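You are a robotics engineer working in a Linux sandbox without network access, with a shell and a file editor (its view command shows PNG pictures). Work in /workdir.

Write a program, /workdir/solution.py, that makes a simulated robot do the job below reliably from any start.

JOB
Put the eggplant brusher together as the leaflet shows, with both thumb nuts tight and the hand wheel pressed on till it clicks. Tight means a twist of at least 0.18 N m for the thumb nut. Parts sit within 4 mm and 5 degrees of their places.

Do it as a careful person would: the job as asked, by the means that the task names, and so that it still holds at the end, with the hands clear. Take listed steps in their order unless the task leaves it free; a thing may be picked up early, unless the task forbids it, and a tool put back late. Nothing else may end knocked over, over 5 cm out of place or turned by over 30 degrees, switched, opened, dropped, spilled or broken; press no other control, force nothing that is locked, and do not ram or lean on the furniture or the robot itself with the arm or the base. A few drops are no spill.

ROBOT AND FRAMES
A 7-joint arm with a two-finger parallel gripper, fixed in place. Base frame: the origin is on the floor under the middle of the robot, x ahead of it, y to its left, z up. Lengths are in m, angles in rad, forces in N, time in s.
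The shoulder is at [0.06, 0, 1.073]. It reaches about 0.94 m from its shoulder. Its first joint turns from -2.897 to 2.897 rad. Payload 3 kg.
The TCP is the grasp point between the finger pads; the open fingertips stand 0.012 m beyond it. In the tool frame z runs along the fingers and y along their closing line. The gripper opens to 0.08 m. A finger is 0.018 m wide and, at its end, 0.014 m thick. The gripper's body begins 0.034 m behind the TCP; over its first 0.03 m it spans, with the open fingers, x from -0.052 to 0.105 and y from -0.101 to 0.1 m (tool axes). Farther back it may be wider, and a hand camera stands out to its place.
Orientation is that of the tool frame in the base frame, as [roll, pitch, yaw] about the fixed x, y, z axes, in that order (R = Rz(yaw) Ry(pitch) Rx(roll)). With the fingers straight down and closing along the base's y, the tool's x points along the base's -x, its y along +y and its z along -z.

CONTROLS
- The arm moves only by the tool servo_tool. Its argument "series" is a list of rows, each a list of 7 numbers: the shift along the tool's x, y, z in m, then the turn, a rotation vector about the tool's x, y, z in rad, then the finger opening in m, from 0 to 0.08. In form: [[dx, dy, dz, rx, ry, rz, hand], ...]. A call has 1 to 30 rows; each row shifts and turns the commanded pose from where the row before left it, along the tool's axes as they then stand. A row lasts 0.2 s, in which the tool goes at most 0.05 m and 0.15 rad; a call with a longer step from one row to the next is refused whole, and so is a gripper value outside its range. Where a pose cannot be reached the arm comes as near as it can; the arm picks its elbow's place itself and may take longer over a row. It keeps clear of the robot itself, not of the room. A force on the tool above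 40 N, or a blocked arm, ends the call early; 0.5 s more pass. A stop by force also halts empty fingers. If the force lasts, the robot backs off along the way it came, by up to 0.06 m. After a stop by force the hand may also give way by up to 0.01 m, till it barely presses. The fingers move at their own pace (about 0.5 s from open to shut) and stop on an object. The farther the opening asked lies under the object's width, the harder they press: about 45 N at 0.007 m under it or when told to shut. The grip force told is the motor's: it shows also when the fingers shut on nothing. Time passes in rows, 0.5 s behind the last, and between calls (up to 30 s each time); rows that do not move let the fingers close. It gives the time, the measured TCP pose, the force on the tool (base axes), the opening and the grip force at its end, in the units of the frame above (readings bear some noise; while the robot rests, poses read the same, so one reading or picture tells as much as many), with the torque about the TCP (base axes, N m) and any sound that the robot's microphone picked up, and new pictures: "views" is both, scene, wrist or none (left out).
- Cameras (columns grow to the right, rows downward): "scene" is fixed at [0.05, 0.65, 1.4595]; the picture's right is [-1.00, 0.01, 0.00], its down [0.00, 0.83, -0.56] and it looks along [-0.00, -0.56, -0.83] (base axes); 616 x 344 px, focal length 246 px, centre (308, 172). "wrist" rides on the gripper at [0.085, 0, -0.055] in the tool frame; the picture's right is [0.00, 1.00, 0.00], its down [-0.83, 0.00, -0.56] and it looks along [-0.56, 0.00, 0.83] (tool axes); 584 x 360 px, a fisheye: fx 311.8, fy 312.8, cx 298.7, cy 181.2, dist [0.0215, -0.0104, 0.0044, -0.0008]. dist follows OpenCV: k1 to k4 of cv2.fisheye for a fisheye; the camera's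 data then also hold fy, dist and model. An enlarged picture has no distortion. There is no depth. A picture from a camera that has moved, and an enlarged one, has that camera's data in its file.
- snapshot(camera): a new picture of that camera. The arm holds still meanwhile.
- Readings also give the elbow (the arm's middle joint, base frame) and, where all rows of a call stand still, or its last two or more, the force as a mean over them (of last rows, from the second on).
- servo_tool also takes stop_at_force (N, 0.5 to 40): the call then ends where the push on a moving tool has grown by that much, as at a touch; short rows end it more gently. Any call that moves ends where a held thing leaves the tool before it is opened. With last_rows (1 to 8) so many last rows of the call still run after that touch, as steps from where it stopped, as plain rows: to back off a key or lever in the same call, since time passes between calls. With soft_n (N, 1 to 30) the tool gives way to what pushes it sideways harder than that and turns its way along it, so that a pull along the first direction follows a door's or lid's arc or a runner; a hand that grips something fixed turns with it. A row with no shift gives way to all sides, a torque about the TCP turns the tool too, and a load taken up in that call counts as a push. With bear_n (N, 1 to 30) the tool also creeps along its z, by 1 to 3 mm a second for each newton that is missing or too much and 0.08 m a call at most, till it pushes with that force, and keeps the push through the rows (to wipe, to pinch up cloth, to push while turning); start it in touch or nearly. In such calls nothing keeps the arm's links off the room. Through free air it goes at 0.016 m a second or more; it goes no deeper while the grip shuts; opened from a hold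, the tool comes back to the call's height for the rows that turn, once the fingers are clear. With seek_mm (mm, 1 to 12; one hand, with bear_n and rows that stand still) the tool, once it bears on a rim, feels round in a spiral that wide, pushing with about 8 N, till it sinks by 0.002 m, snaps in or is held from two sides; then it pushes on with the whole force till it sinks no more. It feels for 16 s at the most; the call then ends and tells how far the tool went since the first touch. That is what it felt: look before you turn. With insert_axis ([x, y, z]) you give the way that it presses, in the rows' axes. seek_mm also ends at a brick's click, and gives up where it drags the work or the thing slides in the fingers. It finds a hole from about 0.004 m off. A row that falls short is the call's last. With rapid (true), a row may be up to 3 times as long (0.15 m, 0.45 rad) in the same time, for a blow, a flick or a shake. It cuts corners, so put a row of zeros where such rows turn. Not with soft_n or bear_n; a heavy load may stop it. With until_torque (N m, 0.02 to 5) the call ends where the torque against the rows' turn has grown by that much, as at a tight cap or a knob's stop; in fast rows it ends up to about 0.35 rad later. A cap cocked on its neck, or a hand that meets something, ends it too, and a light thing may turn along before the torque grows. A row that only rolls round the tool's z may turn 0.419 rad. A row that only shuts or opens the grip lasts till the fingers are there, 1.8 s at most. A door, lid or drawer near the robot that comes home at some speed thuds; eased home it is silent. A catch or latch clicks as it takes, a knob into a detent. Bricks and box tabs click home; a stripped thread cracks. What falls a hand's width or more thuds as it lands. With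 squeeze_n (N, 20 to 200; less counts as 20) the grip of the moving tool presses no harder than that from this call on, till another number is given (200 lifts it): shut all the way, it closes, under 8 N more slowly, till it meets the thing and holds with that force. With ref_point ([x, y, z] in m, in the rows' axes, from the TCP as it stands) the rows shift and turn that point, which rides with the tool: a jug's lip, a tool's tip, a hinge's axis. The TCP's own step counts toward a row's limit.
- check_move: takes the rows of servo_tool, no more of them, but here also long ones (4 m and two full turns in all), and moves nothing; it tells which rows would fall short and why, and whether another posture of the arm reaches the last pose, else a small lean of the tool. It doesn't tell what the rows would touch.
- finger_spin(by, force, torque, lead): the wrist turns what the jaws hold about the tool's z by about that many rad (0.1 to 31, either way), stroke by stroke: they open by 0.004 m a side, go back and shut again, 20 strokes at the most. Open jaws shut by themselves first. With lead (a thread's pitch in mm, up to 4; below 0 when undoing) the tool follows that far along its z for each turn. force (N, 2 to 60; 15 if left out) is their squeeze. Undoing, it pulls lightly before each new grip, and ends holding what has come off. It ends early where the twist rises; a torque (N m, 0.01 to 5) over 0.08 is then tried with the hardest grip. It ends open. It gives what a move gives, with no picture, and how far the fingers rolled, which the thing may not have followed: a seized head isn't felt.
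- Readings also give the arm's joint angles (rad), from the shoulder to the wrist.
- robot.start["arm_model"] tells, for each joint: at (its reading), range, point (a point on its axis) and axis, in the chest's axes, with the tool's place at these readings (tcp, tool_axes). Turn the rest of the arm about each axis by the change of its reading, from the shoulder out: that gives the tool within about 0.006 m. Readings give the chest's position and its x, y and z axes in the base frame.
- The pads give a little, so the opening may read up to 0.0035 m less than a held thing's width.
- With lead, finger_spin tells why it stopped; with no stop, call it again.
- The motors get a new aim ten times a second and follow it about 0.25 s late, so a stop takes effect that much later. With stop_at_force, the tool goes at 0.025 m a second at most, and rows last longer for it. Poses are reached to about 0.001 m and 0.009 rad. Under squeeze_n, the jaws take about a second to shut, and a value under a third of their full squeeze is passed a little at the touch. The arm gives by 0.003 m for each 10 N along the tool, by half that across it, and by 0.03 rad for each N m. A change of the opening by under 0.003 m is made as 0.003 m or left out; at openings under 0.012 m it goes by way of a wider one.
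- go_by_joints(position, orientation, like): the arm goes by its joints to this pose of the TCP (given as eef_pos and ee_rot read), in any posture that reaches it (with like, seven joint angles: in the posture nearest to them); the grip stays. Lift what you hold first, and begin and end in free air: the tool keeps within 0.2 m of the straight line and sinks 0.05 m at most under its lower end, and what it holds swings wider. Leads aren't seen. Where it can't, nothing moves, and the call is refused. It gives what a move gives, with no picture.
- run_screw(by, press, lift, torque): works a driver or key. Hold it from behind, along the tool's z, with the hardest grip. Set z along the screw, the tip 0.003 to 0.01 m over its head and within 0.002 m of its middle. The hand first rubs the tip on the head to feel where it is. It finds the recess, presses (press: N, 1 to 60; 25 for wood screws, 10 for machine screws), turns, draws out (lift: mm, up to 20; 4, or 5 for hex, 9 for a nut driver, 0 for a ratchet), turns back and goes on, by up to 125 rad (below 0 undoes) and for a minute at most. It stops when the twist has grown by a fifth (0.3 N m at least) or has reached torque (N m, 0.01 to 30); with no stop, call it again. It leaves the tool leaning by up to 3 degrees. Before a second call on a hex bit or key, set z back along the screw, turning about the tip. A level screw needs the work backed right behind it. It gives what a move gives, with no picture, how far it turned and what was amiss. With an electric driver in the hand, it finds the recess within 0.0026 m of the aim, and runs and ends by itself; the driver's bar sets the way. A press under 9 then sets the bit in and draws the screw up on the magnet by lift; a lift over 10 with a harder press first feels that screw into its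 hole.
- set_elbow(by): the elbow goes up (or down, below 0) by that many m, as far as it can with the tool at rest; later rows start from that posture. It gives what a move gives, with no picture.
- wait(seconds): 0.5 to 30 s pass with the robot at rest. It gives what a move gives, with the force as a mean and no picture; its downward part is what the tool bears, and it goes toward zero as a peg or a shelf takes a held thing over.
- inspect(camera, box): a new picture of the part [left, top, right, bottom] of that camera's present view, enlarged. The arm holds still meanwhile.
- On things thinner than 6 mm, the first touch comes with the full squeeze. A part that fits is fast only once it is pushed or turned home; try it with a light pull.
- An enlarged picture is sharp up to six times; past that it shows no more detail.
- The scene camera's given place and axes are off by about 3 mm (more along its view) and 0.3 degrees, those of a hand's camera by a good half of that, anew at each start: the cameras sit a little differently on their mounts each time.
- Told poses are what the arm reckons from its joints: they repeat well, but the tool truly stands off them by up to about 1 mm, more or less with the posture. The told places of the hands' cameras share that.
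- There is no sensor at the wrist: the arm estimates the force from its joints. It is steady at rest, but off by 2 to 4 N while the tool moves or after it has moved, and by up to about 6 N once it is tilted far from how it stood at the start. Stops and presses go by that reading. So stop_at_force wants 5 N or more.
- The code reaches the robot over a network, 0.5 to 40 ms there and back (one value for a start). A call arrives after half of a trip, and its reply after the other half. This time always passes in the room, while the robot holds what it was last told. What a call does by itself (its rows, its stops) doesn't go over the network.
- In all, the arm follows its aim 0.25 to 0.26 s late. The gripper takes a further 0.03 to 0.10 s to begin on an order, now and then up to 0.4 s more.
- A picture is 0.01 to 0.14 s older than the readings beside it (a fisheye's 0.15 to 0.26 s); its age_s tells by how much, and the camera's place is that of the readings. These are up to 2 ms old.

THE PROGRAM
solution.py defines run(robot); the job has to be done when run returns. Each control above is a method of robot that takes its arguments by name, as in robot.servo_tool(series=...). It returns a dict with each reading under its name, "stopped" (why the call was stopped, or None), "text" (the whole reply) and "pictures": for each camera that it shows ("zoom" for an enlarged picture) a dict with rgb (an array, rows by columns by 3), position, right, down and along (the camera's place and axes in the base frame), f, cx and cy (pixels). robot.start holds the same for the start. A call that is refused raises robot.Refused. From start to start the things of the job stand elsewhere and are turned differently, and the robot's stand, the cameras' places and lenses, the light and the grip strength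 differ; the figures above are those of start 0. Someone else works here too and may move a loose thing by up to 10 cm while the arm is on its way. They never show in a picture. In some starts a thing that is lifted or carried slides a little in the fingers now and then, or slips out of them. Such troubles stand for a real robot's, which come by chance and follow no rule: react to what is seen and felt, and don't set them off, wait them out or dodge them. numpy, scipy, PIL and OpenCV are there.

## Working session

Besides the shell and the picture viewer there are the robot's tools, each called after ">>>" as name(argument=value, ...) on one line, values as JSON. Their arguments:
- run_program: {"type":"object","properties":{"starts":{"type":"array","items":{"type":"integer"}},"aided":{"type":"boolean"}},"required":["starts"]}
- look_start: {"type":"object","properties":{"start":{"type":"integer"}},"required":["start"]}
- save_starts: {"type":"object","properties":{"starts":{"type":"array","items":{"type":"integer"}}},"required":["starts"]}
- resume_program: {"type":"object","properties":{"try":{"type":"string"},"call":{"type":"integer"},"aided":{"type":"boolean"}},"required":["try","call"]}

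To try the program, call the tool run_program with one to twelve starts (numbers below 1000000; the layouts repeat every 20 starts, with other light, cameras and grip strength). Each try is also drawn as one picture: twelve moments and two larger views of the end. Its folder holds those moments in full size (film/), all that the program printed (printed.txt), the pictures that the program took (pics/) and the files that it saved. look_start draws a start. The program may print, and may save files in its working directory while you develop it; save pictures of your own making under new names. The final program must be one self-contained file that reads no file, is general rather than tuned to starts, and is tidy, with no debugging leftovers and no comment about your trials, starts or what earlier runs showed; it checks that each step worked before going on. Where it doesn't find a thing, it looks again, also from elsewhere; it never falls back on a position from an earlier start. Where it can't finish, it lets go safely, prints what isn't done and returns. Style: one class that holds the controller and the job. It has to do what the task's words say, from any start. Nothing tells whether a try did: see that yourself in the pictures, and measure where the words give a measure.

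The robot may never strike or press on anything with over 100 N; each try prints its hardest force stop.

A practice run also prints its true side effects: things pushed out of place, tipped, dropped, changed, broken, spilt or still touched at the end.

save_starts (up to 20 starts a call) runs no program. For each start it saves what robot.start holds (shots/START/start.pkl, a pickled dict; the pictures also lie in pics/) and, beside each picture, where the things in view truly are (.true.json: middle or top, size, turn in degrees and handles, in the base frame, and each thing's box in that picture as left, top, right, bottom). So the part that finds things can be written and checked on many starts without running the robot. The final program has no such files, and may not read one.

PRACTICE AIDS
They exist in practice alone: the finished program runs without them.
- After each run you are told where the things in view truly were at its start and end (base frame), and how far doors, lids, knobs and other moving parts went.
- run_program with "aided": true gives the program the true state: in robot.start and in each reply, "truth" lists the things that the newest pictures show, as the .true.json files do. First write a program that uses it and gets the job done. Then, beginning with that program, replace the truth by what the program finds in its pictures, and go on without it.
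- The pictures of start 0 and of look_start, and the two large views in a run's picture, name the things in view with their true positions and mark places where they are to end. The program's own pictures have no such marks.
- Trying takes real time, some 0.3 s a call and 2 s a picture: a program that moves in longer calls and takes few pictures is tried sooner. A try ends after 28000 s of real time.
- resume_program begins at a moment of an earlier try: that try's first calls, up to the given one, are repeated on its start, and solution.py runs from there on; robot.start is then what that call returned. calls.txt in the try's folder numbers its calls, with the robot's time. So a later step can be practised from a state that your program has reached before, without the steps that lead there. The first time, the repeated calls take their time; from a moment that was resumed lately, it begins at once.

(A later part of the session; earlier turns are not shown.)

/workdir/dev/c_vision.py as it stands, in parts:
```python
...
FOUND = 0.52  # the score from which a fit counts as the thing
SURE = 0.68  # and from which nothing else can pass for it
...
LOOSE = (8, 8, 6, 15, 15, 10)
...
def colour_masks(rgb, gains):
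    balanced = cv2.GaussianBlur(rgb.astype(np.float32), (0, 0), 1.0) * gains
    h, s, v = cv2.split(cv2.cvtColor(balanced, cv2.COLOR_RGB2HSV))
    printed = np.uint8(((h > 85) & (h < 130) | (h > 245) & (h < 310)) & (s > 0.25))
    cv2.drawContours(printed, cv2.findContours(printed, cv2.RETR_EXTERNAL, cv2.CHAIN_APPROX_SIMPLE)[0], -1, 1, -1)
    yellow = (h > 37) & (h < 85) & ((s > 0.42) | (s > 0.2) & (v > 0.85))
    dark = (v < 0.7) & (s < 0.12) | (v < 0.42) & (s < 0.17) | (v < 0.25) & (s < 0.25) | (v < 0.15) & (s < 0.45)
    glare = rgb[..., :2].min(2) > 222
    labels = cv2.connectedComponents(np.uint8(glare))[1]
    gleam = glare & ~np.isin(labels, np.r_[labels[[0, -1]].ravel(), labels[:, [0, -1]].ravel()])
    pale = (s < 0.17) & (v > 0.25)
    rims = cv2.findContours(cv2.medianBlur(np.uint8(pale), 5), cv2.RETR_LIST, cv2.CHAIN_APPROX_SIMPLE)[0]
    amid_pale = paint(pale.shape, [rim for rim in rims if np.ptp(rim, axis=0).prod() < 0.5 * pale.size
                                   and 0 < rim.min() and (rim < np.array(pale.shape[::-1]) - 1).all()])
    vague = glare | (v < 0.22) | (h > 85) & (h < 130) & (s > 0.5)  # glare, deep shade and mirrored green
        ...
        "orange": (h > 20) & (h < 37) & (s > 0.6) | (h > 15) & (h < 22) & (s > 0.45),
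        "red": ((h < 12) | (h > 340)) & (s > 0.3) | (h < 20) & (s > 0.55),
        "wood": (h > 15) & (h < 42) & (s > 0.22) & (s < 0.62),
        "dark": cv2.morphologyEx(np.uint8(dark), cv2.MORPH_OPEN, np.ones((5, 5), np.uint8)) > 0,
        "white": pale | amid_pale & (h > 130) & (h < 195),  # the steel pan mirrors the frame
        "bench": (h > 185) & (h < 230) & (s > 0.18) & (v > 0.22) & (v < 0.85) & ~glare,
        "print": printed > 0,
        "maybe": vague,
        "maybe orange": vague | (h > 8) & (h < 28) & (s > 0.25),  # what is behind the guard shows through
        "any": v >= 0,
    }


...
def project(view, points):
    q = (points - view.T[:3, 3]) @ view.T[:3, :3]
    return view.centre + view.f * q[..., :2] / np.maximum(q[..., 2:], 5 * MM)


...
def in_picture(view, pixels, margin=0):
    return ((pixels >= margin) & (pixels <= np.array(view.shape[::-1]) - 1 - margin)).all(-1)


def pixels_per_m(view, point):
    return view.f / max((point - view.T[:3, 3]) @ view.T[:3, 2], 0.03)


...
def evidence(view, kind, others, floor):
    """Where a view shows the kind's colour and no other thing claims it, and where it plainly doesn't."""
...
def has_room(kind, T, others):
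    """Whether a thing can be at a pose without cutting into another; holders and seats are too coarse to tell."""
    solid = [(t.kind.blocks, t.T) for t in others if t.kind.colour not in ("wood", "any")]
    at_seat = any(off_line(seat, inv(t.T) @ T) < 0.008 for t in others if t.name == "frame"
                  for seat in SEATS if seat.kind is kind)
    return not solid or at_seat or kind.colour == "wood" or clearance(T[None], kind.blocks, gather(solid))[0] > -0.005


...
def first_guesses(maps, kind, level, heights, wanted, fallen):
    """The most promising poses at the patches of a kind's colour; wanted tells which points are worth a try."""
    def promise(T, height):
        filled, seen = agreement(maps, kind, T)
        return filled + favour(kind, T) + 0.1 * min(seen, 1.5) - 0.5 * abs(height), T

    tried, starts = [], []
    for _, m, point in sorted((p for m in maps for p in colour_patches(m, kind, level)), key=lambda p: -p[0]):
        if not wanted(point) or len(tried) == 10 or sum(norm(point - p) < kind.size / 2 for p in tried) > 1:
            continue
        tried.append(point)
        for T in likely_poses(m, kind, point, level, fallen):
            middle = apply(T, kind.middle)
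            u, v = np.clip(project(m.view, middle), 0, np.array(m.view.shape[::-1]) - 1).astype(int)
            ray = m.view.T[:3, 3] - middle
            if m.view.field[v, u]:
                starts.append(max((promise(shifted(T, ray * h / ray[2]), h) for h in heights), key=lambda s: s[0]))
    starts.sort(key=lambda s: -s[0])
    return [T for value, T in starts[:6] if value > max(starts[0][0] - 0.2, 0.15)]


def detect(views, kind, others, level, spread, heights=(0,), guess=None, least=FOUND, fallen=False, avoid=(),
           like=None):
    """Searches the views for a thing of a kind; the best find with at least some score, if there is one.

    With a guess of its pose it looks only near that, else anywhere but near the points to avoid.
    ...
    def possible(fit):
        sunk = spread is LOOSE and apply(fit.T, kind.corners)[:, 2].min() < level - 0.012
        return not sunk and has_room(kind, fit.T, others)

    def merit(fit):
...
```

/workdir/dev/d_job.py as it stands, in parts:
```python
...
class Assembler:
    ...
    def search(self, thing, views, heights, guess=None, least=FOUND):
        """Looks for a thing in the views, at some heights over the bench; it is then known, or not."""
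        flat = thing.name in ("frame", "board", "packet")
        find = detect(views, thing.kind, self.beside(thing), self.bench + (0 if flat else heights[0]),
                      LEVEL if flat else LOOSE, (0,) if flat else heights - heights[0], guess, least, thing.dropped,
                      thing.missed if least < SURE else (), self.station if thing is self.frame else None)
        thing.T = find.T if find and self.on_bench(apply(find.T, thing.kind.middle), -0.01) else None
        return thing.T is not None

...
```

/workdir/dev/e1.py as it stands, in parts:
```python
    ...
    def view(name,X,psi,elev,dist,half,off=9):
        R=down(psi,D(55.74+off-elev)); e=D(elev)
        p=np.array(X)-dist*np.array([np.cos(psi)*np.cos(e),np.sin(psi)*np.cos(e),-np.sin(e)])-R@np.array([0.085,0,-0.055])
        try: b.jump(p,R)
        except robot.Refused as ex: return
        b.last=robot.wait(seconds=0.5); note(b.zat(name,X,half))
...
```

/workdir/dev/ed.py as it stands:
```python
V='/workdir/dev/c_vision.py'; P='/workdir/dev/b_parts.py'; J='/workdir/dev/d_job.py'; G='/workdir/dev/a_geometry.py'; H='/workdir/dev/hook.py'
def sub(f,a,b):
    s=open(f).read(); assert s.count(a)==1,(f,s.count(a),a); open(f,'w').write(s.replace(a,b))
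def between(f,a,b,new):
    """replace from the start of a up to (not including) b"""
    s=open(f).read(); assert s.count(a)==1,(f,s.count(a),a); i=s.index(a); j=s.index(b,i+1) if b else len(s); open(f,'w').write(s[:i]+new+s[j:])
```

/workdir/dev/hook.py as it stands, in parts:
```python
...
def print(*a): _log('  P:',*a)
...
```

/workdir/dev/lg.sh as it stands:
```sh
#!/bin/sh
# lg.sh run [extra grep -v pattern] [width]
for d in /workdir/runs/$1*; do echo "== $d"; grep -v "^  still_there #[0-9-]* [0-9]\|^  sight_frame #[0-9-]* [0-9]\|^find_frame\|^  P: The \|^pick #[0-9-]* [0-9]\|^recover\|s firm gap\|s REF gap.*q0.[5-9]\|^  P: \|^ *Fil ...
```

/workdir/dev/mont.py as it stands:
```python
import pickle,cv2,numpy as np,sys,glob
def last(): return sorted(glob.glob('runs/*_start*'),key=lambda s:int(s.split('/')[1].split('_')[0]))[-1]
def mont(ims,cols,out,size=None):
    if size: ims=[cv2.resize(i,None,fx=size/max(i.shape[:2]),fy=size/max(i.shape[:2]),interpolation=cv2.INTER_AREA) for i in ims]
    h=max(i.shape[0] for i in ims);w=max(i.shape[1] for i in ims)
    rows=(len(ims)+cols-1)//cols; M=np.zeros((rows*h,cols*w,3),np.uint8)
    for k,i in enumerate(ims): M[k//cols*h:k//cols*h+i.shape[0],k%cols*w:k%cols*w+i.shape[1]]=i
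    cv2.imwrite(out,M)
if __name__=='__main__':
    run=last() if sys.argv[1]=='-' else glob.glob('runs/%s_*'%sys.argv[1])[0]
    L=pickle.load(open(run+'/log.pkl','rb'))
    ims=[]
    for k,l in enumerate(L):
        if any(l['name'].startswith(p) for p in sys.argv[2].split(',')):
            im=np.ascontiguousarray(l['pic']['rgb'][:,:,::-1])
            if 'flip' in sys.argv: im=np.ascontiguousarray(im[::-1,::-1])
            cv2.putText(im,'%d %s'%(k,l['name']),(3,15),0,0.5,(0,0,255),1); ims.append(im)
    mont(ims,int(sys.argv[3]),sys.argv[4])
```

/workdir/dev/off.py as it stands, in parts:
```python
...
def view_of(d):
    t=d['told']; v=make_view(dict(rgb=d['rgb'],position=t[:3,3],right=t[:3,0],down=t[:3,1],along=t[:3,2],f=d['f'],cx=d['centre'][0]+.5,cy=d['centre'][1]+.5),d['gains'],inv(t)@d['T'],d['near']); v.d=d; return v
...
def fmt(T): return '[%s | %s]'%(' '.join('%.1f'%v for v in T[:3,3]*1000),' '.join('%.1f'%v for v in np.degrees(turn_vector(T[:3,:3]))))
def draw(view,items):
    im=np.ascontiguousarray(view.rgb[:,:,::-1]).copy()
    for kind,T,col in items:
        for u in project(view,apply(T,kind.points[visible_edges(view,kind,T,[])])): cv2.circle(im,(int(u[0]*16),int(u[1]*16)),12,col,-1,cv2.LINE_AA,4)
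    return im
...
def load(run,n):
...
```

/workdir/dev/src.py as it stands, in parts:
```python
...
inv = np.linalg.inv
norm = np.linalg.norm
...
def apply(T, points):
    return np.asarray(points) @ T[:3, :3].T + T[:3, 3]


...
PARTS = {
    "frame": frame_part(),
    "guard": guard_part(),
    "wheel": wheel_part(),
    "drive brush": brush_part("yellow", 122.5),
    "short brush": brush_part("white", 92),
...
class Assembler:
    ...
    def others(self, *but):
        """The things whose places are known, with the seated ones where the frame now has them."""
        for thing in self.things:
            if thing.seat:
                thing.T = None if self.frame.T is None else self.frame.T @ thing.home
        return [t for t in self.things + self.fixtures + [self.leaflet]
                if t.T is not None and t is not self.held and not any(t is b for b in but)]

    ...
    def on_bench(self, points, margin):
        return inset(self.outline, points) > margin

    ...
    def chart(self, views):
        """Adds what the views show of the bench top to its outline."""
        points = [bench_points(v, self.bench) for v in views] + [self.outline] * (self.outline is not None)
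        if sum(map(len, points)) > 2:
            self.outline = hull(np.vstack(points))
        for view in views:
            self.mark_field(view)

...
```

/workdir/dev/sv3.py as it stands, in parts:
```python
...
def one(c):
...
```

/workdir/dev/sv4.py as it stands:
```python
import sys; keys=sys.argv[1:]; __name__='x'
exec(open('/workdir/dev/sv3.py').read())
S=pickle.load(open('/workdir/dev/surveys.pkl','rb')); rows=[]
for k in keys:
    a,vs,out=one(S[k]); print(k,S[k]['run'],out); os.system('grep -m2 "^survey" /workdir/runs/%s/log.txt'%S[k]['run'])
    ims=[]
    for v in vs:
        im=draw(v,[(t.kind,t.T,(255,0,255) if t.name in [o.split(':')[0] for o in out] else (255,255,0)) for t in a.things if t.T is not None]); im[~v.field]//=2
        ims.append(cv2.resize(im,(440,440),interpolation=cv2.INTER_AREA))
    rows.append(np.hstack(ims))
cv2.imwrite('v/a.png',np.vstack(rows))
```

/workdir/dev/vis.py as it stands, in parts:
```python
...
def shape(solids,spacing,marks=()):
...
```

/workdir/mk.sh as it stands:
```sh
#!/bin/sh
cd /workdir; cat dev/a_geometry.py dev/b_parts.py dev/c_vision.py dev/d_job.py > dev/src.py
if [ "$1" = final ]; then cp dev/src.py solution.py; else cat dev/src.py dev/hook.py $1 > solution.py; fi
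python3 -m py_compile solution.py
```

View /workdir/v/a.png

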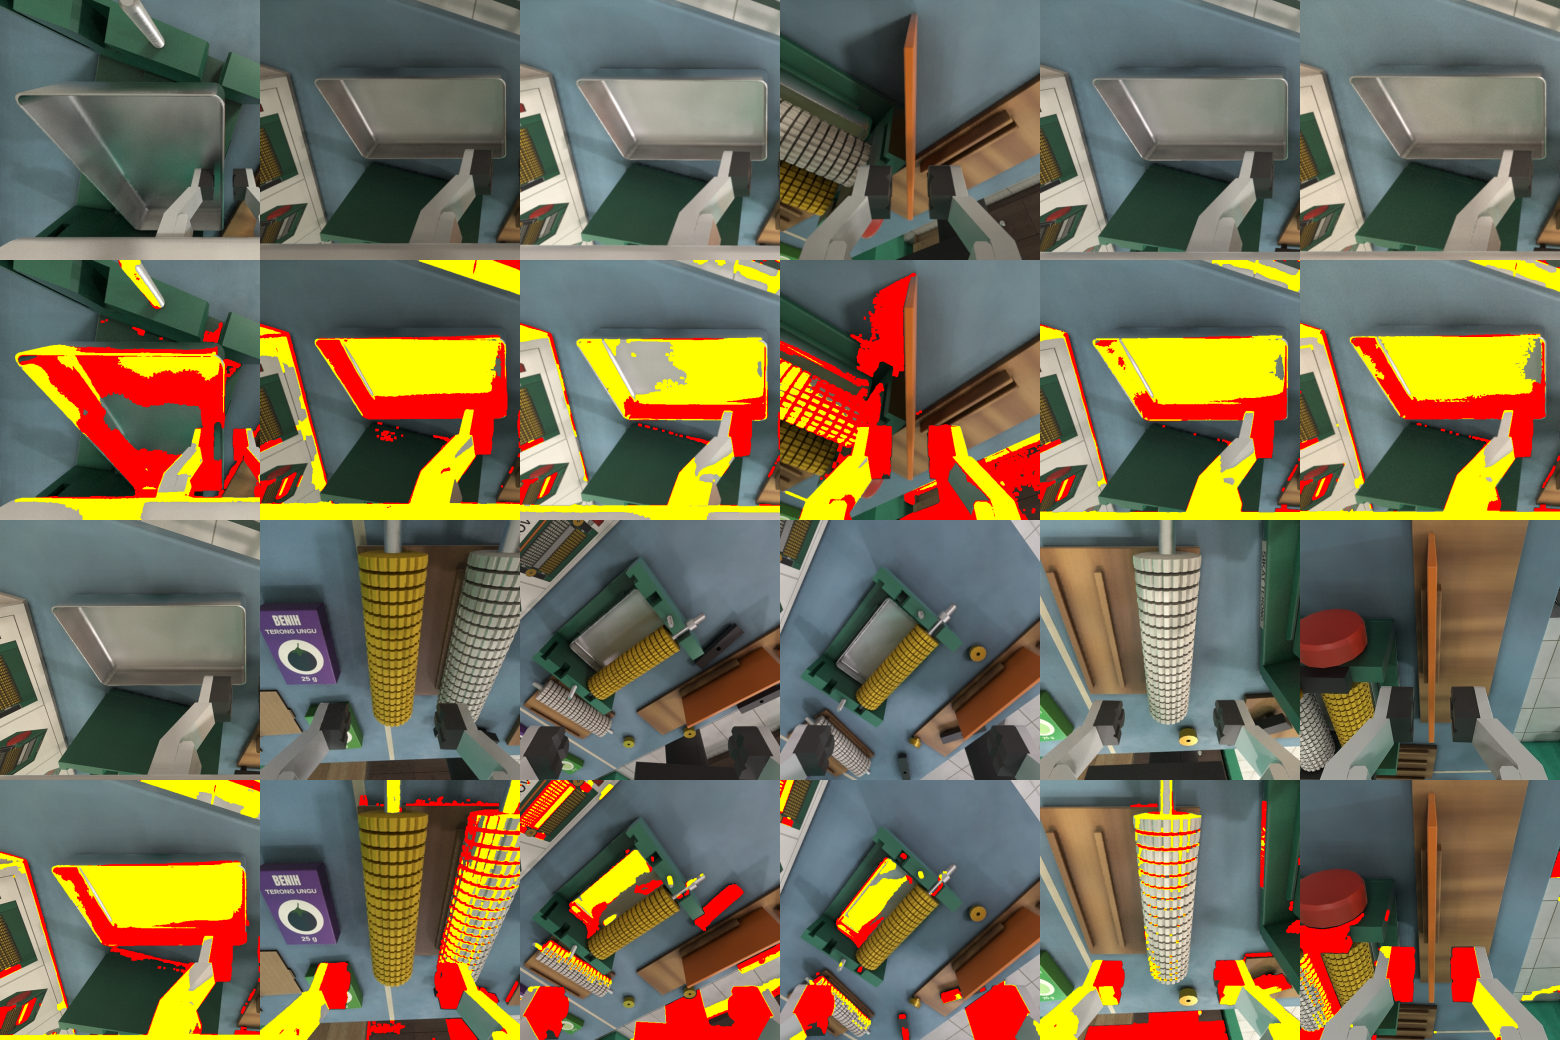

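```bash
cd /workdir && export OMP_NUM_THREADS=1 && cat > dev/kt.py <<'E'
import sys; __name__='x'
exec(open('/workdir/dev/sv3.py').read())
S=pickle.load(open('/workdir/dev/surveys.pkl','rb')); keys=sorted(S,key=int) if len(sys.argv)<3 else sys.argv[2:]
res=[]
for k in keys:
    c=S[k]; a=load(c['run'],c['n']); a.outline=None; a.chart([view_of(c['wide'])]); vs=[view_of(d) for d in c['sv']]; a.chart(vs)
    ks=[t for t in a.things if t.name=='keeper']; tr=c['truth'].get('bearing keeper',[])
    for t in ks: t.T=None
    for t in a.things:
        if t.name in('nut','packet'): t.T=None
    row=[]; extra=[]
    for i in range(3):
        f=detect(vs,ks[0].kind,a.others()+extra,a.bench,LOOSE,np.arange(0,0.021,0.004),None,0.3)
        if not f or not a.on_bench(apply(f.T,ks[0].kind.middle),-0.01): row.append((0,999)); break
        e=min(norm(apply(f.T,ks[0].kind.middle)-x['centre']) for x in tr)*1000; row.append((round(float(f.score),2),int(e)))
        extra.append(Bag(name='keeper',kind=ks[0].kind,T=f.T))
    res.append((k,row))
pickle.dump(res,open('/workdir/v/kt_%s.pkl'%sys.argv[1],'wb'))
good=[s for k,r in res for s,e in r[:2] if e<12]; bad=[(k,r) for k,r in res if len(r)<2 or any(e>=12 for s,e in r[:2])]
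third=sorted([(r[2][0],k) for k,r in res if len(r)>2 and r[2][1]>=12],reverse=True)
print(sys.argv[1],'true',len(good),np.percentile(good,[0,2,10,50]).round(2),'\n bad',bad,'\n third',third[:12],sum(s>FOUND for s,_ in third))
E
(python3 dev/kt.py old > v/k0.txt 2>&1 &) ; sleep 20; python3 - <<'E'
exec(open('dev/ed.py').read())
sub(V,'''    dark = (v < 0.7) & (s < 0.12) | (v < 0.42) & (s < 0.17) |''','''    dark = (v < 0.42) & (s < 0.17) |''')
sub(V,'''        "maybe orange":''','''        "maybe dark": vague | (v < 0.7) & (s < 0.12),  # it may be a sheen
        "maybe orange":''')
E
python3 dev/kt.py new > v/k1.txt 2>&1; sleep 5; cat v/k0.txt v/k1.txt
```

```text
new true 221 [0.7  0.75 0.78 0.86] 
 bad [('319', [(0.94, 1), (0.73, 232), (0.9, 0)])] 
 third [(0.74, '334'), (0.73, '294'), (0.73, '274'), (0.69, '382'), (0.68, '399'), (0.65, '344'), (0.63, '309'), (0.62, '424'), (0.62, '380'), (0.61, '320'), (0.57, '400'), (0.57, '260')] 13
```

```bash
cd /workdir && export OMP_NUM_THREADS=1 && sleep 45; cat v/k0.txt; cat > dev/kt2.py <<'E'
import sys; __name__='x'
exec(open('/workdir/dev/sv3.py').read())
S=pickle.load(open('/workdir/dev/surveys.pkl','rb')); ims=[]
for k in sys.argv[1:]:
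    c=S[k]; a=load(c['run'],c['n']); a.outline=None; a.chart([view_of(c['wide'])]); vs=[view_of(d) for d in c['sv']]; a.chart(vs)
    K=PARTS['keeper']
    f=detect(vs,K,a.others(),a.bench,LOOSE,np.arange(0,0.021,0.004),None,0.3)
    if not f: continue
    print(k,'%.2f f%.2f q%.2f seen %.2f'%(f.score,f.filled,f.quality,f.seen),fmt(f.T))
    p=apply(f.T,K.middle); v=min(vs,key=lambda v:norm(project(v,p)-v.centre)); u=np.int32(np.clip(project(v,p),100,483))
    im=draw(v,[(K,f.T,(255,0,255))]); own,lack=evidence(v,K,a.others(),a.bench+.01); m=np.ascontiguousarray(v.rgb[:,:,::-1]).copy(); m[own]=(0,0,255); m[lack]//=2
    ims.append(np.vstack([cv2.resize(x[u[1]-100:u[1]+100,u[0]-100:u[0]+100],(260,260)) for x in(im,m)]))
while len(ims)<12: ims.append(ims[0]*0)
cv2.imwrite('v/a.png',np.vstack([np.hstack(ims[:6]),np.hstack(ims[6:12])]))
E
python3 dev/kt2.py 319 334 294 274 382 399 344 309 424 380 320 400
```

```text
319 0.73 f0.88 q0.58 seen 0.92 [634.5 -292.5 754.1 | -63.5 64.6 72.9]
334 0.74 f0.72 q0.76 seen 1.45 [811.0 403.1 780.6 | 44.1 -150.6 5.9]
294 0.73 f0.67 q0.79 seen 1.32 [793.6 394.4 779.8 | -35.2 128.9 18.0]
274 0.73 f0.66 q0.79 seen 1.37 [808.5 404.3 779.3 | 45.7 -157.3 2.6]
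382 0.69 f0.65 q0.72 seen 0.60 [292.4 459.9 748.3 | -97.8 38.5 105.9]
399 0.68 f0.83 q0.53 seen 0.99 [634.7 -292.7 753.8 | -68.2 69.1 69.9]
344 0.65 f0.82 q0.48 seen 0.66 [493.3 540.3 813.6 | 28.9 75.4 105.5]
309 0.63 f0.81 q0.44 seen 0.71 [480.0 456.0 781.0 | 32.9 81.1 98.9]
424 0.90 f0.83 q0.87 seen 2.13 [490.7 274.9 745.6 | 1.4 4.0 17.6]
380 0.62 f0.62 q0.62 seen 0.59 [686.8 346.7 783.0 | 63.2 -95.4 -114.3]
320 0.61 f0.61 q0.61 seen 0.47 [686.2 348.7 781.1 | 63.4 -91.5 -114.7]
400 0.57 f0.57 q0.56 seen 0.43 [686.5 344.8 783.1 | 57.6 -97.9 -121.6]
```

View /workdir/v/a.png

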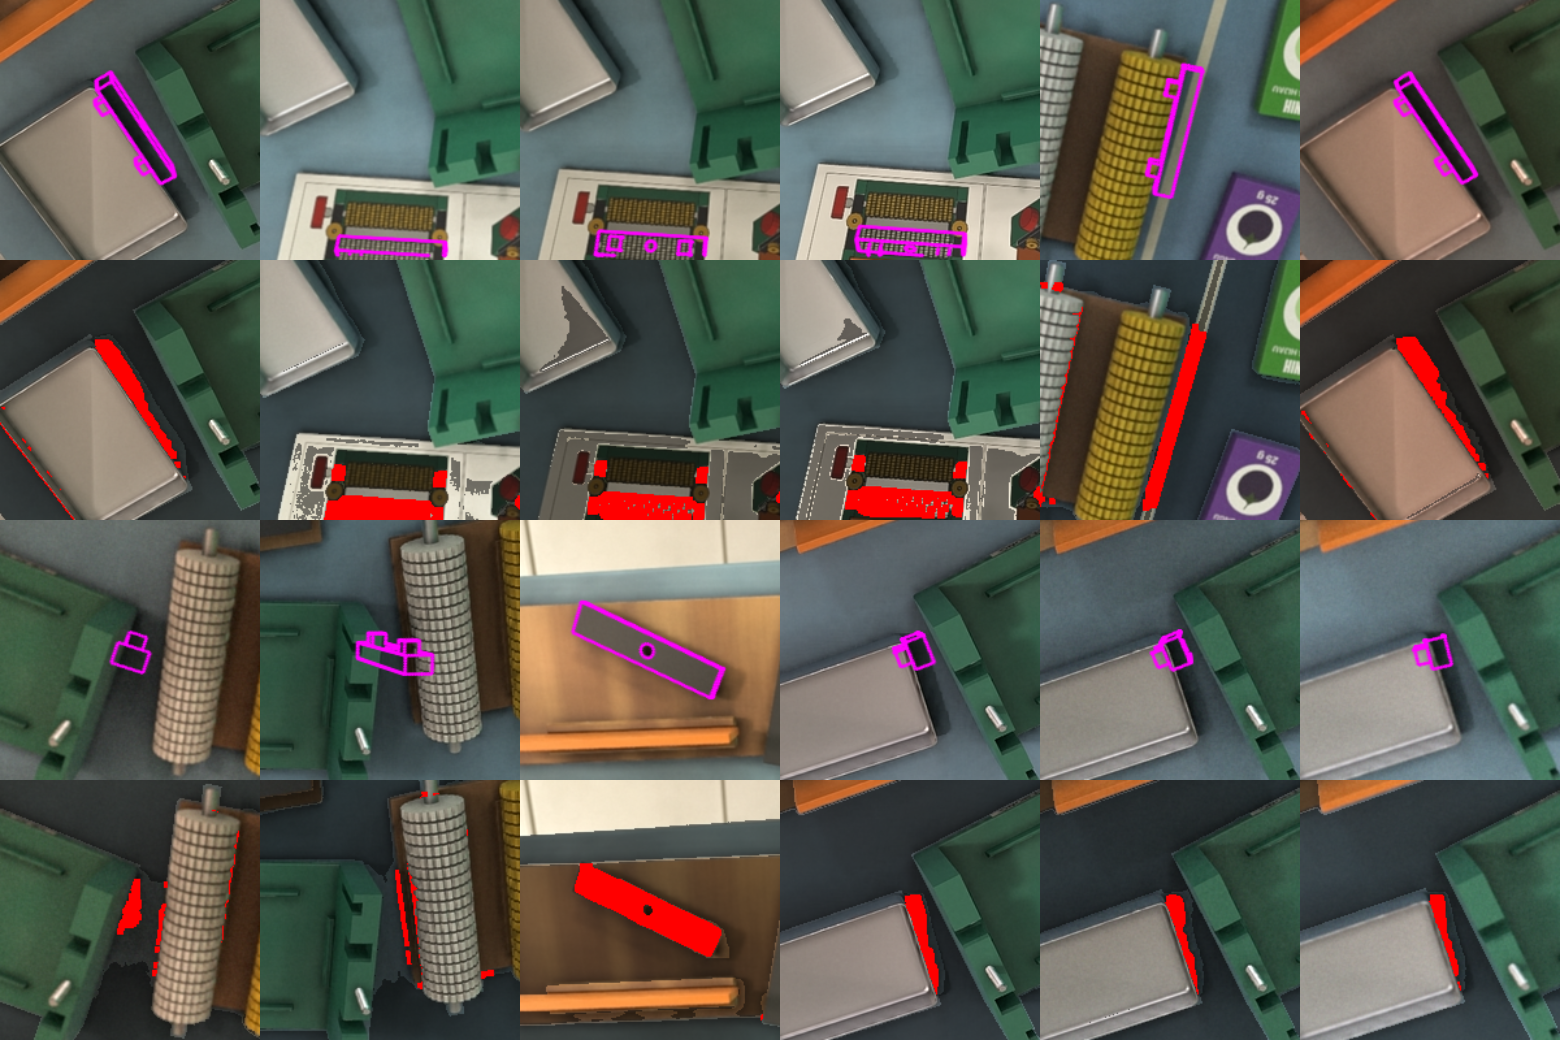

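```bash
cd /workdir && export OMP_NUM_THREADS=1 && cat v/k0.txt; python3 - <<'E'
exec(open('dev/ed.py').read())
sub(V,'''    starts.sort(key=lambda s: -s[0])
    return [T for value, T in starts[:6] if value > max(starts[0][0] - 0.2, 0.15)]
''','''    starts.sort(key=lambda s: -s[0])
    chosen = [T for value, T in starts[:6] if value > max(starts[0][0] - 0.2, 0.15)]
    for value, T in starts:
        elsewhere = all(norm(apply(T, kind.middle) - apply(other, kind.middle)) > kind.size / 2 for other in chosen)
        if elsewhere and value > max(starts[0][0] - 0.5, 0.15) and len(chosen) < 9:
            chosen.append(T)
    return chosen
''')
sub(J,'''thing.missed if least < SURE else (), self''','''avoid, self''')
sub(J,'''        flat = thing.name in ("frame", "board", "packet")
''','''        flat = thing.name in ("frame", "board", "packet")
        avoid = thing.missed if least < SURE else thing.missed[:-1]  # a sure find earns a second close look
''')
E
grep -n "missed" dev/d_job.py; python3 dev/kt.py t 319 226 399 334 294 274 | cut -c1-300; python3 - <<'E'
import pickle; print(pickle.load(open('/workdir/v/kt_t.pkl','rb')))
E
python3 dev/sv4.py 334 294 319 226
```

```text
41:                           missed=[], reserve=RESERVE) for name in KIT]
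351:        avoid = thing.missed if least < SURE else thing.missed[:-1]  # a sure find earns a second close look
452:            thing.missed.clear()
488:            thing.missed.append(middle)
886:            raise Setback(f"the fingers missed the {thing.name}")
t true 12 [0.77 0.78 0.81 0.88] 
 bad [] 
 third [(0.74, '334'), (0.73, '319'), (0.73, '294'), (0.73, '274'), (0.68, '399'), (0, '226')] 5
[('319', [(0.94, 1), (0.9, 0), (0.73, 232)]), ('226', [(0.91, 2), (0.77, 1), (0, 999)]), ('399', [(0.89, 2), (0.86, 2), (0.68, 232)]), ('334', [(0.9, 1), (0.81, 0), (0.74, 383)]), ('294', [(0.87, 1), (0.83, 0), (0.73, 375)]), ('274', [(0.92, 1), (0.83, 1), (0.73, 382)])]
survey #22-32 11.2s fra:1 gua:2 boa:8 whe:2 dri:2 sho:1 pan:0 kee:1 kee:0 nut:2 nut:1 pac:1 pac:1 d3
survey #482-492 4.4s fra:1 gua:1 boa:8 pac:2 pac:129 d109
survey #22-32 13.0s fra:0 gua:1 boa:8 whe:2 dri:1 sho:1 pan:3 kee:1 kee:1 nut:0 nut:1 pac:1 pac:0 d3
survey #25-35 16.2s fra:0 gua:0 boa:8 whe:0 dri:1 sho:1 pan:2 kee:1 kee:0 nut:0 nut:1 pac:1 pac:1 d3
survey #379-389 1.7s fra:0 gua:0 boa:8 pac:1 pac:130 d90
survey #28-44 12.7s fra:1 gua:1 boa:8 whe:5 dri:1 sho:2 pan:1 kee:2 kee:1 nut:0 nut:1 pac:2 pac:2 d5
334 042_start334 []
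294 039_start294 []
319 047_start319 []
226 025_start226 []
```

View /workdir/v/a.png

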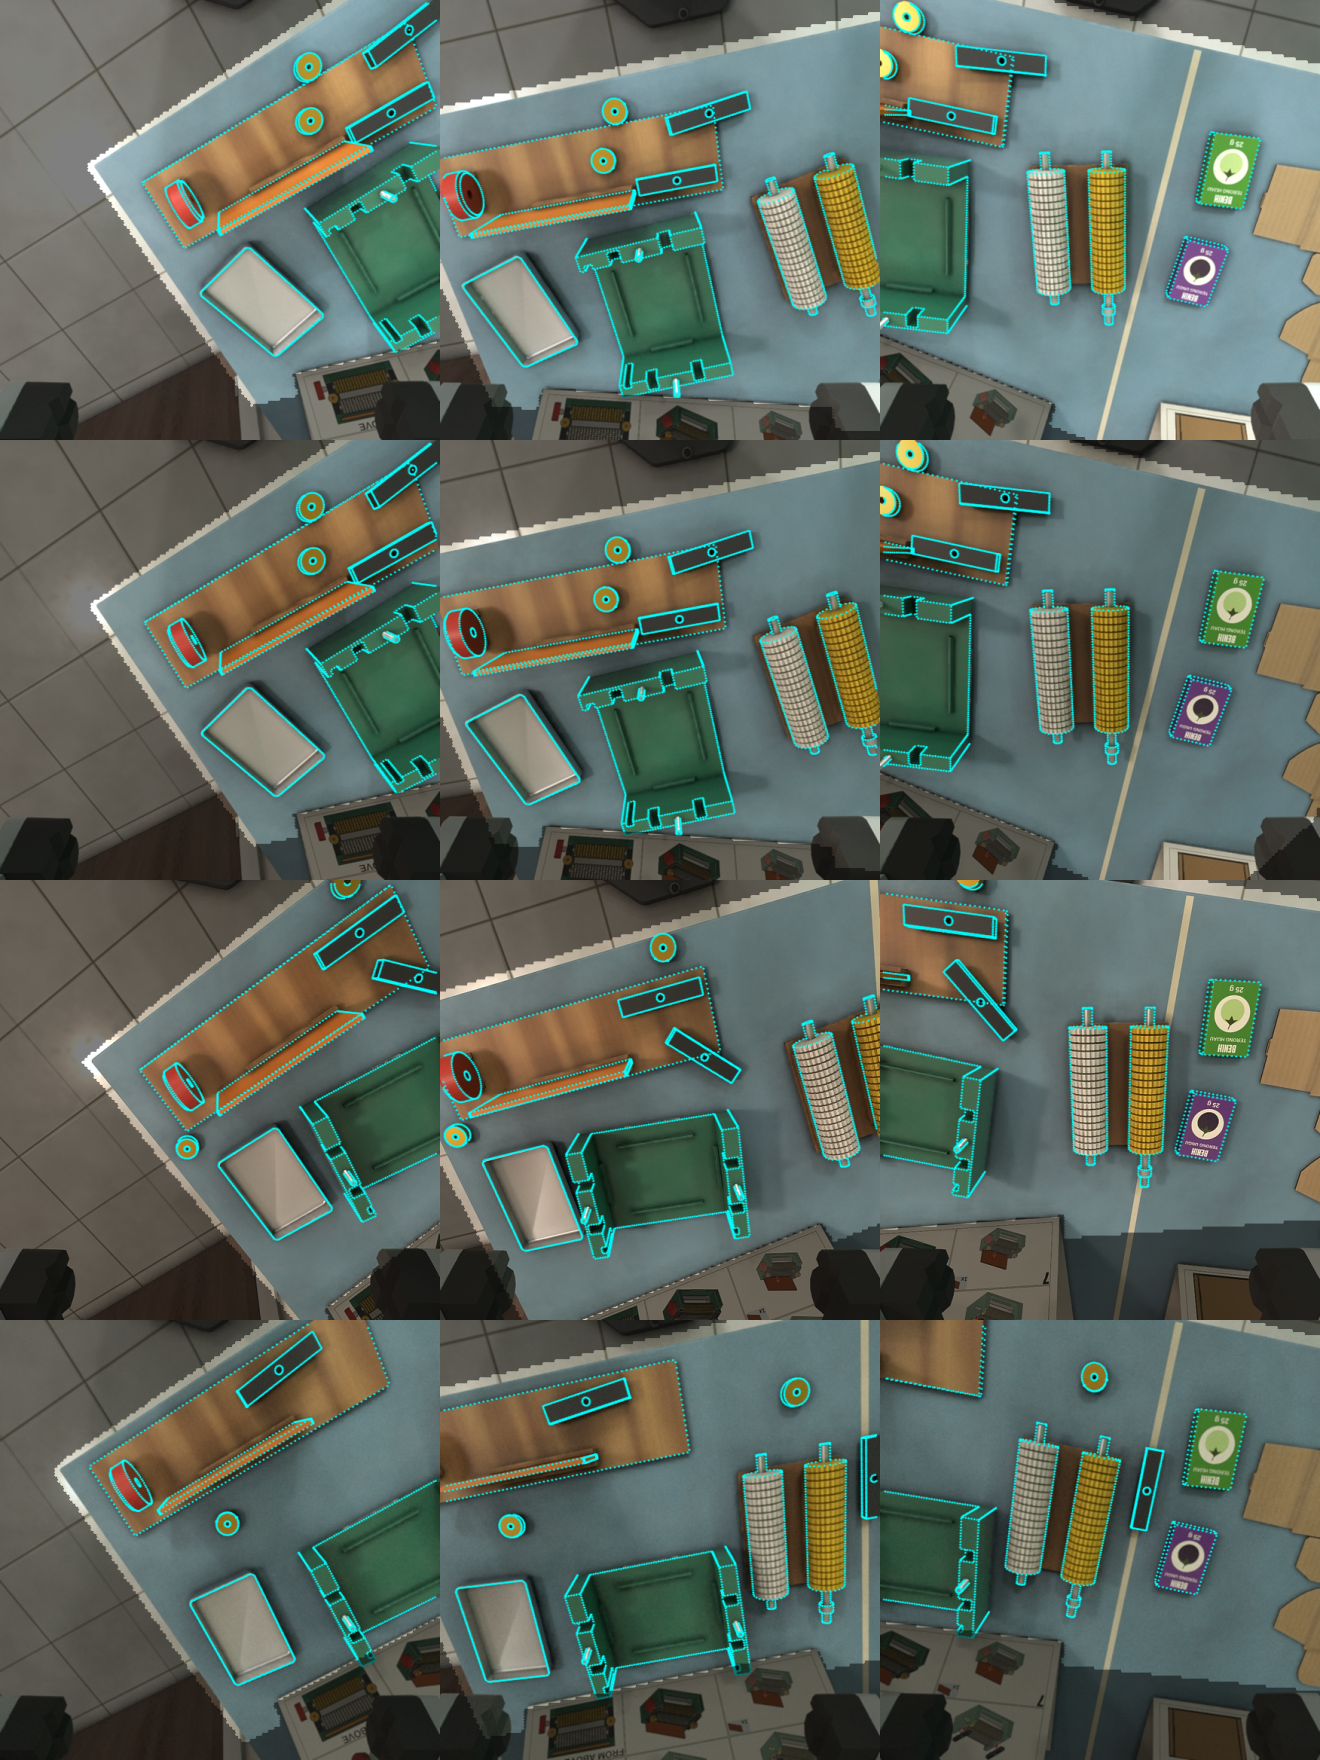

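```bash
cd /workdir && export OMP_NUM_THREADS=1 && pkill -f kt.py; python3 - <<'E'
exec(open('dev/ed.py').read())
sub(V,'''def pixels_per_m(''','''def in_field(view, point):
    """Whether a point shows where loose things can be; beyond the picture, its nearest pixel counts."""
    u, v = np.clip(project(view, point), 0, np.array(view.shape[::-1]) - 1).astype(int)
    return view.field[v, u]


def pixels_per_m(''')
sub(V,'''            u, v = np.clip(project(m.view, middle), 0, np.array(m.view.shape[::-1]) - 1).astype(int)
''','')
sub(V,'''            if m.view.field[v, u]:''','''            if in_field(m.view, middle):''')
sub(V,'''        return not sunk and has_room(kind, fit.T, others)
''','''        astray = guess is None and not any(in_field(v, apply(fit.T, kind.middle)) for v in views)
        return not sunk and not astray and has_room(kind, fit.T, others)
''')
E
python3 dev/kt.py t 319 334 294 274 | cut -c1-300; cat dev/pan_t.py | head -40; python3 dev/pan_t.py | tail -20 | cut -c1-200
```

```text
t true 8 [0.81 0.81 0.82 0.88] 
 bad [] 
 third [(0.74, '334'), (0.73, '319'), (0.73, '294'), (0.73, '274')] 4
exec(open('/workdir/dev/off.py').read())
def prep(run,n,lo,hi):
    a=load(run,n); vs=views(run,lo,hi)
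    for v in vs: a.mark_field(v)
    return a,vs
def trial(run,n,lo,hi,ims):
    a,vs=prep(run,n,lo,hi); pan=a.things[6]; tr=vs[0].d['truth']['dirt pan'][0]
    for least in (SURE,FOUND):
        t0=time.time(); f=detect(vs,pan.kind,a.beside(pan),a.bench,LOOSE,np.arange(0,.1,.004),None,least,True)
        if f: break
    if not f: print(run,lo,hi,'none'); return
    print(run,lo,hi,'least',least,'score %.2f f%.2f q%.2f seen %.1f'%(f.score,f.filled,f.quality,f.seen),'err',np.round((apply(f.T,pan.kind.middle)-tr['centre'])*1000),'tilt %.0f/%.0f'%(np.degrees(np.arccos(f.T[2,2])),tr['tilt']),'%.0fs'%(time.time()-t0),flush=True)
    v=min(vs,key=lambda v:norm(project(v,f.T[:3,3])-v.centre)); ims.append(draw(v,[(pan.kind,f.T,(255,0,255))]))
if __name__=='__main__':
    ims=[]
    for a in [('056_start382',55,56,65),('056_start382',55,56,71),('056_start382',55,84,93),('056_start382',55,112,121),('056_start397',52,53,62),('056_start397',52,53,68),('056_start397',52,81,90),('056_start397',52,98,107),('056_start397',52,129,138),('056_start397',52,91,97)]: trial(*a,ims)
    mont(ims,5,'/workdir/v/a.png',360)
056_start382 56 65 least 0.68 score 0.82 f0.75 q0.88 seen 1.9 err [-2. -0.  0.] tilt 76/75 3s
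056_start382 56 71 least 0.68 score 0.83 f0.77 q0.88 seen 3.1 err [-1.  1. -2.] tilt 75/75 4s
056_start382 84 93 least 0.68 score 0.90 f0.86 q0.93 seen 1.9 err [-1.  0. -1.] tilt 75/75 3s
056_start382 112 121 least 0.68 score 0.80 f0.63 q0.97 seen 1.8 err [-0.  1. -1.] tilt 76/75 4s
056_start397 53 62 least 0.52 score 0.88 f0.91 q0.85 seen 1.5 err [ 2. -1. -2.] tilt 38/39 4s
056_start397 53 68 least 0.52 score 0.88 f0.88 q0.87 seen 2.8 err [ 0. -2. -1.] tilt 40/39 5s
056_start397 81 90 least 0.52 score 0.63 f0.84 q0.32 seen 1.1 err [-13.  19. -59.] tilt 6/39 7s
056_start397 98 107 least 0.52 score 0.89 f0.93 q0.85 seen 1.5 err [ 0. -0. -1.] tilt 39/39 4s
056_start397 129 138 least 0.52 score 0.69 f0.39 q0.98 seen 1.2 err [ -75. -310.  -14.] tilt 98/39 5s
056_start397 91 97 least 0.52 score 0.89 f0.93 q0.85 seen 1.7 err [-0. -1. -2.] tilt 40/39 3s
```

```bash
cd /workdir && export OMP_NUM_THREADS=1 && python3 - <<'E'
exec(open('dev/ed.py').read())
sub(V,'''        astray = guess is None and not any(in_field(v, apply(fit.T, kind.middle)) for v in views)
''','''        middle = apply(fit.T, kind.middle)
        fields = [in_field(v, middle) for v in views if in_picture(v, project(v, middle))]
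        astray = guess is None and bool(fields) and not any(fields)
''')
E
python3 dev/kt.py t 319 334 294 274 | cut -c1-300; sed "s#exec(open('/workdir/dev/off.py').read())#exec(open('/workdir/dev/off.py').read()); exec(open('/workdir/dev/c_vision_a.bak').read())#" dev/pan_t.py > dev/pan_t0.py; (python3 dev/pan_t0.py > v/p0.txt & python3 dev/pan_t.py > v/p1.txt; wait); paste -d'\n' v/p0.txt v/p1.txt | cut -c1-120
```

```text
t true 8 [0.81 0.81 0.82 0.88] 
 bad [] 
 third [(0.74, '334'), (0.73, '319'), (0.73, '294'), (0.73, '274')] 4
056_start382 56 65 least 0.68 score 0.82 f0.75 q0.88 seen 1.9 err [-2. -0.  0.] tilt 76/75 4s
056_start382 56 65 least 0.68 score 0.82 f0.75 q0.88 seen 1.9 err [-2. -0.  0.] tilt 76/75 4s
056_start382 56 71 least 0.68 score 0.83 f0.77 q0.88 seen 3.1 err [-1.  1. -2.] tilt 75/75 3s
056_start382 56 71 least 0.68 score 0.83 f0.77 q0.88 seen 3.1 err [-1.  1. -2.] tilt 75/75 4s
056_start382 84 93 least 0.68 score 0.90 f0.86 q0.93 seen 1.9 err [-1.  0. -1.] tilt 75/75 3s
056_start382 84 93 least 0.68 score 0.90 f0.86 q0.93 seen 1.9 err [-1.  0. -1.] tilt 75/75 3s
056_start382 112 121 least 0.68 score 0.80 f0.63 q0.97 seen 1.8 err [-0.  1. -1.] tilt 76/75 3s
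056_start382 112 121 least 0.68 score 0.80 f0.63 q0.97 seen 1.8 err [-0.  1. -1.] tilt 76/75 3s
056_start397 53 62 least 0.52 score 0.65 f0.77 q0.43 seen 1.2 err [-12.  24. -55.] tilt 6/39 7s
056_start397 53 62 least 0.52 score 0.88 f0.91 q0.85 seen 1.5 err [ 2. -1. -2.] tilt 38/39 5s
056_start397 53 68 least 0.52 score 0.88 f0.88 q0.87 seen 2.8 err [ 0. -2. -1.] tilt 40/39 5s
056_start397 53 68 least 0.52 score 0.88 f0.88 q0.87 seen 2.8 err [ 0. -2. -1.] tilt 40/39 5s
056_start397 81 90 least 0.52 score 0.63 f0.81 q0.34 seen 1.1 err [-10.  17. -58.] tilt 1/39 7s
056_start397 81 90 least 0.52 score 0.63 f0.84 q0.32 seen 1.1 err [-13.  19. -59.] tilt 6/39 7s
056_start397 98 107 least 0.52 score 0.89 f0.93 q0.85 seen 1.5 err [ 0. -0. -1.] tilt 39/39 4s
056_start397 98 107 least 0.52 score 0.89 f0.93 q0.85 seen 1.5 err [ 0. -0. -1.] tilt 39/39 5s
056_start397 129 138 least 0.52 score 0.91 f0.91 q0.91 seen 1.7 err [-0. -1. -0.] tilt 40/39 4s
056_start397 129 138 least 0.52 score 0.91 f0.91 q0.91 seen 1.7 err [-0. -1. -0.] tilt 40/39 4s
056_start397 91 97 least 0.52 score 0.89 f0.93 q0.85 seen 1.7 err [-0. -1. -2.] tilt 40/39 4s
056_start397 91 97 least 0.52 score 0.89 f0.93 q0.85 seen 1.7 err [-0. -1. -2.] tilt 40/39 4s
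```

```bash
cd /workdir && export OMP_NUM_THREADS=1 && cat > /tmp/q.py <<'E'
import sys; __name__='x'
exec(open('/workdir/dev/sv3.py').read())
S=pickle.load(open('/workdir/dev/surveys.pkl','rb'))
for k in ('334','294'):
    c=S[k]; a=load(c['run'],c['n']); a.outline=None; a.chart([view_of(c['wide'])]); vs=[view_of(d) for d in c['sv']]; a.chart(vs)
    K=PARTS['keeper']
    f=detect(vs,K,a.others(),a.bench,LOOSE,np.arange(0,0.021,0.004),None,0.3); p=apply(f.T,K.middle)
    print(k,f.score,p,[(bool(in_picture(v,project(v,p))),bool(in_field(v,p))) for v in vs],apply(inv(a.leaflet.T),p))
    L=a.leaflet.T; a2,_,_=one(c); print(fmt(L),fmt(a2.leaflet.T))
E
python3 /tmp/q.py; grep -n "^LEAFLET" -A3 dev/b_parts.py
```

```text
334 0.74230546 [0.80749186 0.40126326 0.77144025] [(True, True), (True, True), (False, True)] [ 0.43593748 -0.0272385   0.01990528]
[504.3 714.8 740.6 | -28.5 11.6 -43.1] [697.3 483.8 740.6 | -27.1 15.9 -59.2]
294 0.73104894 [0.79977814 0.39837316 0.77307104] [(True, True), (True, True), (False, True)] [ 0.43340738 -0.03502674  0.01772874]
[503.2 715.2 740.2 | -28.5 11.5 -43.0] [696.7 484.5 740.2 | -27.1 15.8 -59.1]
175:LEAFLET = plain_part("any", [(-215, 215, 0, 6, 0, 315)])
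176-ROLLER_REST = plain_part("wood", [(-75, 75, -58, 58, 0, 13)])
177-
178-
```

```bash
cd /workdir && export OMP_NUM_THREADS=1 && python3 - <<'E'
exec(open('dev/ed.py').read())
between(V,'def in_field(','def pixels_per_m(','')
sub(V,'''            ray = m.view.T[:3, 3] - middle
            if in_field(m.view, middle):''','''            u, v = np.clip(project(m.view, middle), 0, np.array(m.view.shape[::-1]) - 1).astype(int)
            ray = m.view.T[:3, 3] - middle
            if m.view.field[v, u]:''')
sub(V,'''        middle = apply(fit.T, kind.middle)
        fields = [in_field(v, middle) for v in views if in_picture(v, project(v, middle))]
        astray = guess is None and bool(fields) and not any(fields)
        return not sunk and not astray and''','''        return not sunk and''')
E
diff dev/c_vision_a.bak dev/c_vision.py; diff dev/d_job_a.bak dev/d_job.py; (python3 dev/sv3.py half 0 > v/sv0.txt 2>&1 & python3 dev/sv3.py half 1 > v/sv1.txt 2>&1; wait); cat v/sv0.txt v/sv1.txt | grep ':' ; cat v/sv0.txt v/sv1.txt | wc -l
```

```text
28c28
<     dark = (v < 0.7) & (s < 0.12) | (v < 0.42) & (s < 0.17) | (v < 0.25) & (s < 0.25) | (v < 0.15) & (s < 0.45)
---
>     dark = (v < 0.42) & (s < 0.17) | (v < 0.25) & (s < 0.25) | (v < 0.15) & (s < 0.45)
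46c46
<         "bench": (h > 185) & (h < 230) & (s > 0.18) & (v > 0.22) & (v < 0.85),
---
>         "bench": (h > 185) & (h < 230) & (s > 0.18) & (v > 0.22) & (v < 0.85) & ~glare,
48a49
>         "maybe dark": vague | (v < 0.7) & (s < 0.12),  # it may be a sheen
329c330,333
<     """Where a view shows most of the kind's colour on the bench, as (amount, map, point)."""
---
>     """Where a view shows most of the kind's colour on the bench, as (rank, map, point).
> 
>     A patch that goes on beyond the bench ranks low, since it may be the floor.
>     """
331,332c335,338
<     own = m.own * cv2.resize(np.float32(m.view.field), m.own.shape[::-1])
<     amount = cv2.blur(own, (width, width), borderType=cv2.BORDER_CONSTANT)
---
>     field = cv2.resize(np.float32(m.view.field), m.own.shape[::-1])
>     amount = cv2.blur(m.own * field, (width, width), borderType=cv2.BORDER_CONSTANT)
>     beyond = cv2.blur(m.own * (1 - field), (2 * width, 2 * width))
>     rank = amount * (amount > 0.04) / (1 + 6 * beyond)
334,336c340,342
<         _, value, _, at = cv2.minMaxLoc(amount)
<         cv2.circle(amount, at, int(1.3 * width), 0, -1)
<         if value > 0.04:
---
>         _, value, _, at = cv2.minMaxLoc(rank)
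>         cv2.circle(rank, at, int(1.3 * width), 0, -1)
>         if value > 0:
372c378,383
<     return [T for value, T in starts[:6] if value > max(starts[0][0] - 0.2, 0.15)]
---
>     chosen = [T for value, T in starts[:6] if value > max(starts[0][0] - 0.2, 0.15)]
>     for value, T in starts:
>         elsewhere = all(norm(apply(T, kind.middle) - apply(other, kind.middle)) > kind.size / 2 for other in chosen)
>         if elsewhere and value > max(starts[0][0] - 0.5, 0.15) and len(chosen) < 9:
>             chosen.append(T)
>     return chosen
350a351
>         avoid = thing.missed if least < SURE else thing.missed[:-1]  # a sure find earns a second close look
353c354
<                       thing.missed if least < SURE else (), self.station if thing is self.frame else None)
---
>                       avoid, self.station if thing is self.frame else None)
241 area 0.491 board:20 8s
283 area 0.489 packet:130 10s
291 area 0.465 nut:161 8s
303 area 0.497 packet:129 9s
403 area 0.420 packet:129 10s
223 area 0.762 packet:129 7s
243 area 0.488 packet:129 8s
263 area 0.512 packet:128 7s
343 area 0.492 packet:128 12s
111
```

```bash
cd /workdir && ./mk.sh && cat dev/l2.sh
```

```text
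#!/bin/sh
/workdir/dev/lg.sh "$1" '^locate.*err\|^confirm #[0-9-]* [0-9]\|^plan_seat\|^plan_aside.*none\|^insert #[0-9-]* [0-9]\|^slot_in #[0-9-]* [0-9]\|finger_spin\(:\| STOP the twist\)\|^tighten #[0-9-]* [0-9]\|try 0 at\|^calibrate #[0-9-]* [0-9]\|^survey #[0-9-]* [0-9]\|heard: snap\|^press_on #[0-9-]* [0-9]\|^set_down #[0-9-]* [0-9]\|^drag #[0-9-]* [0-9]\|^pick\|^shift_frame #[0-9-]* [0-9]\|it sank and bears' ${2:-140}
```

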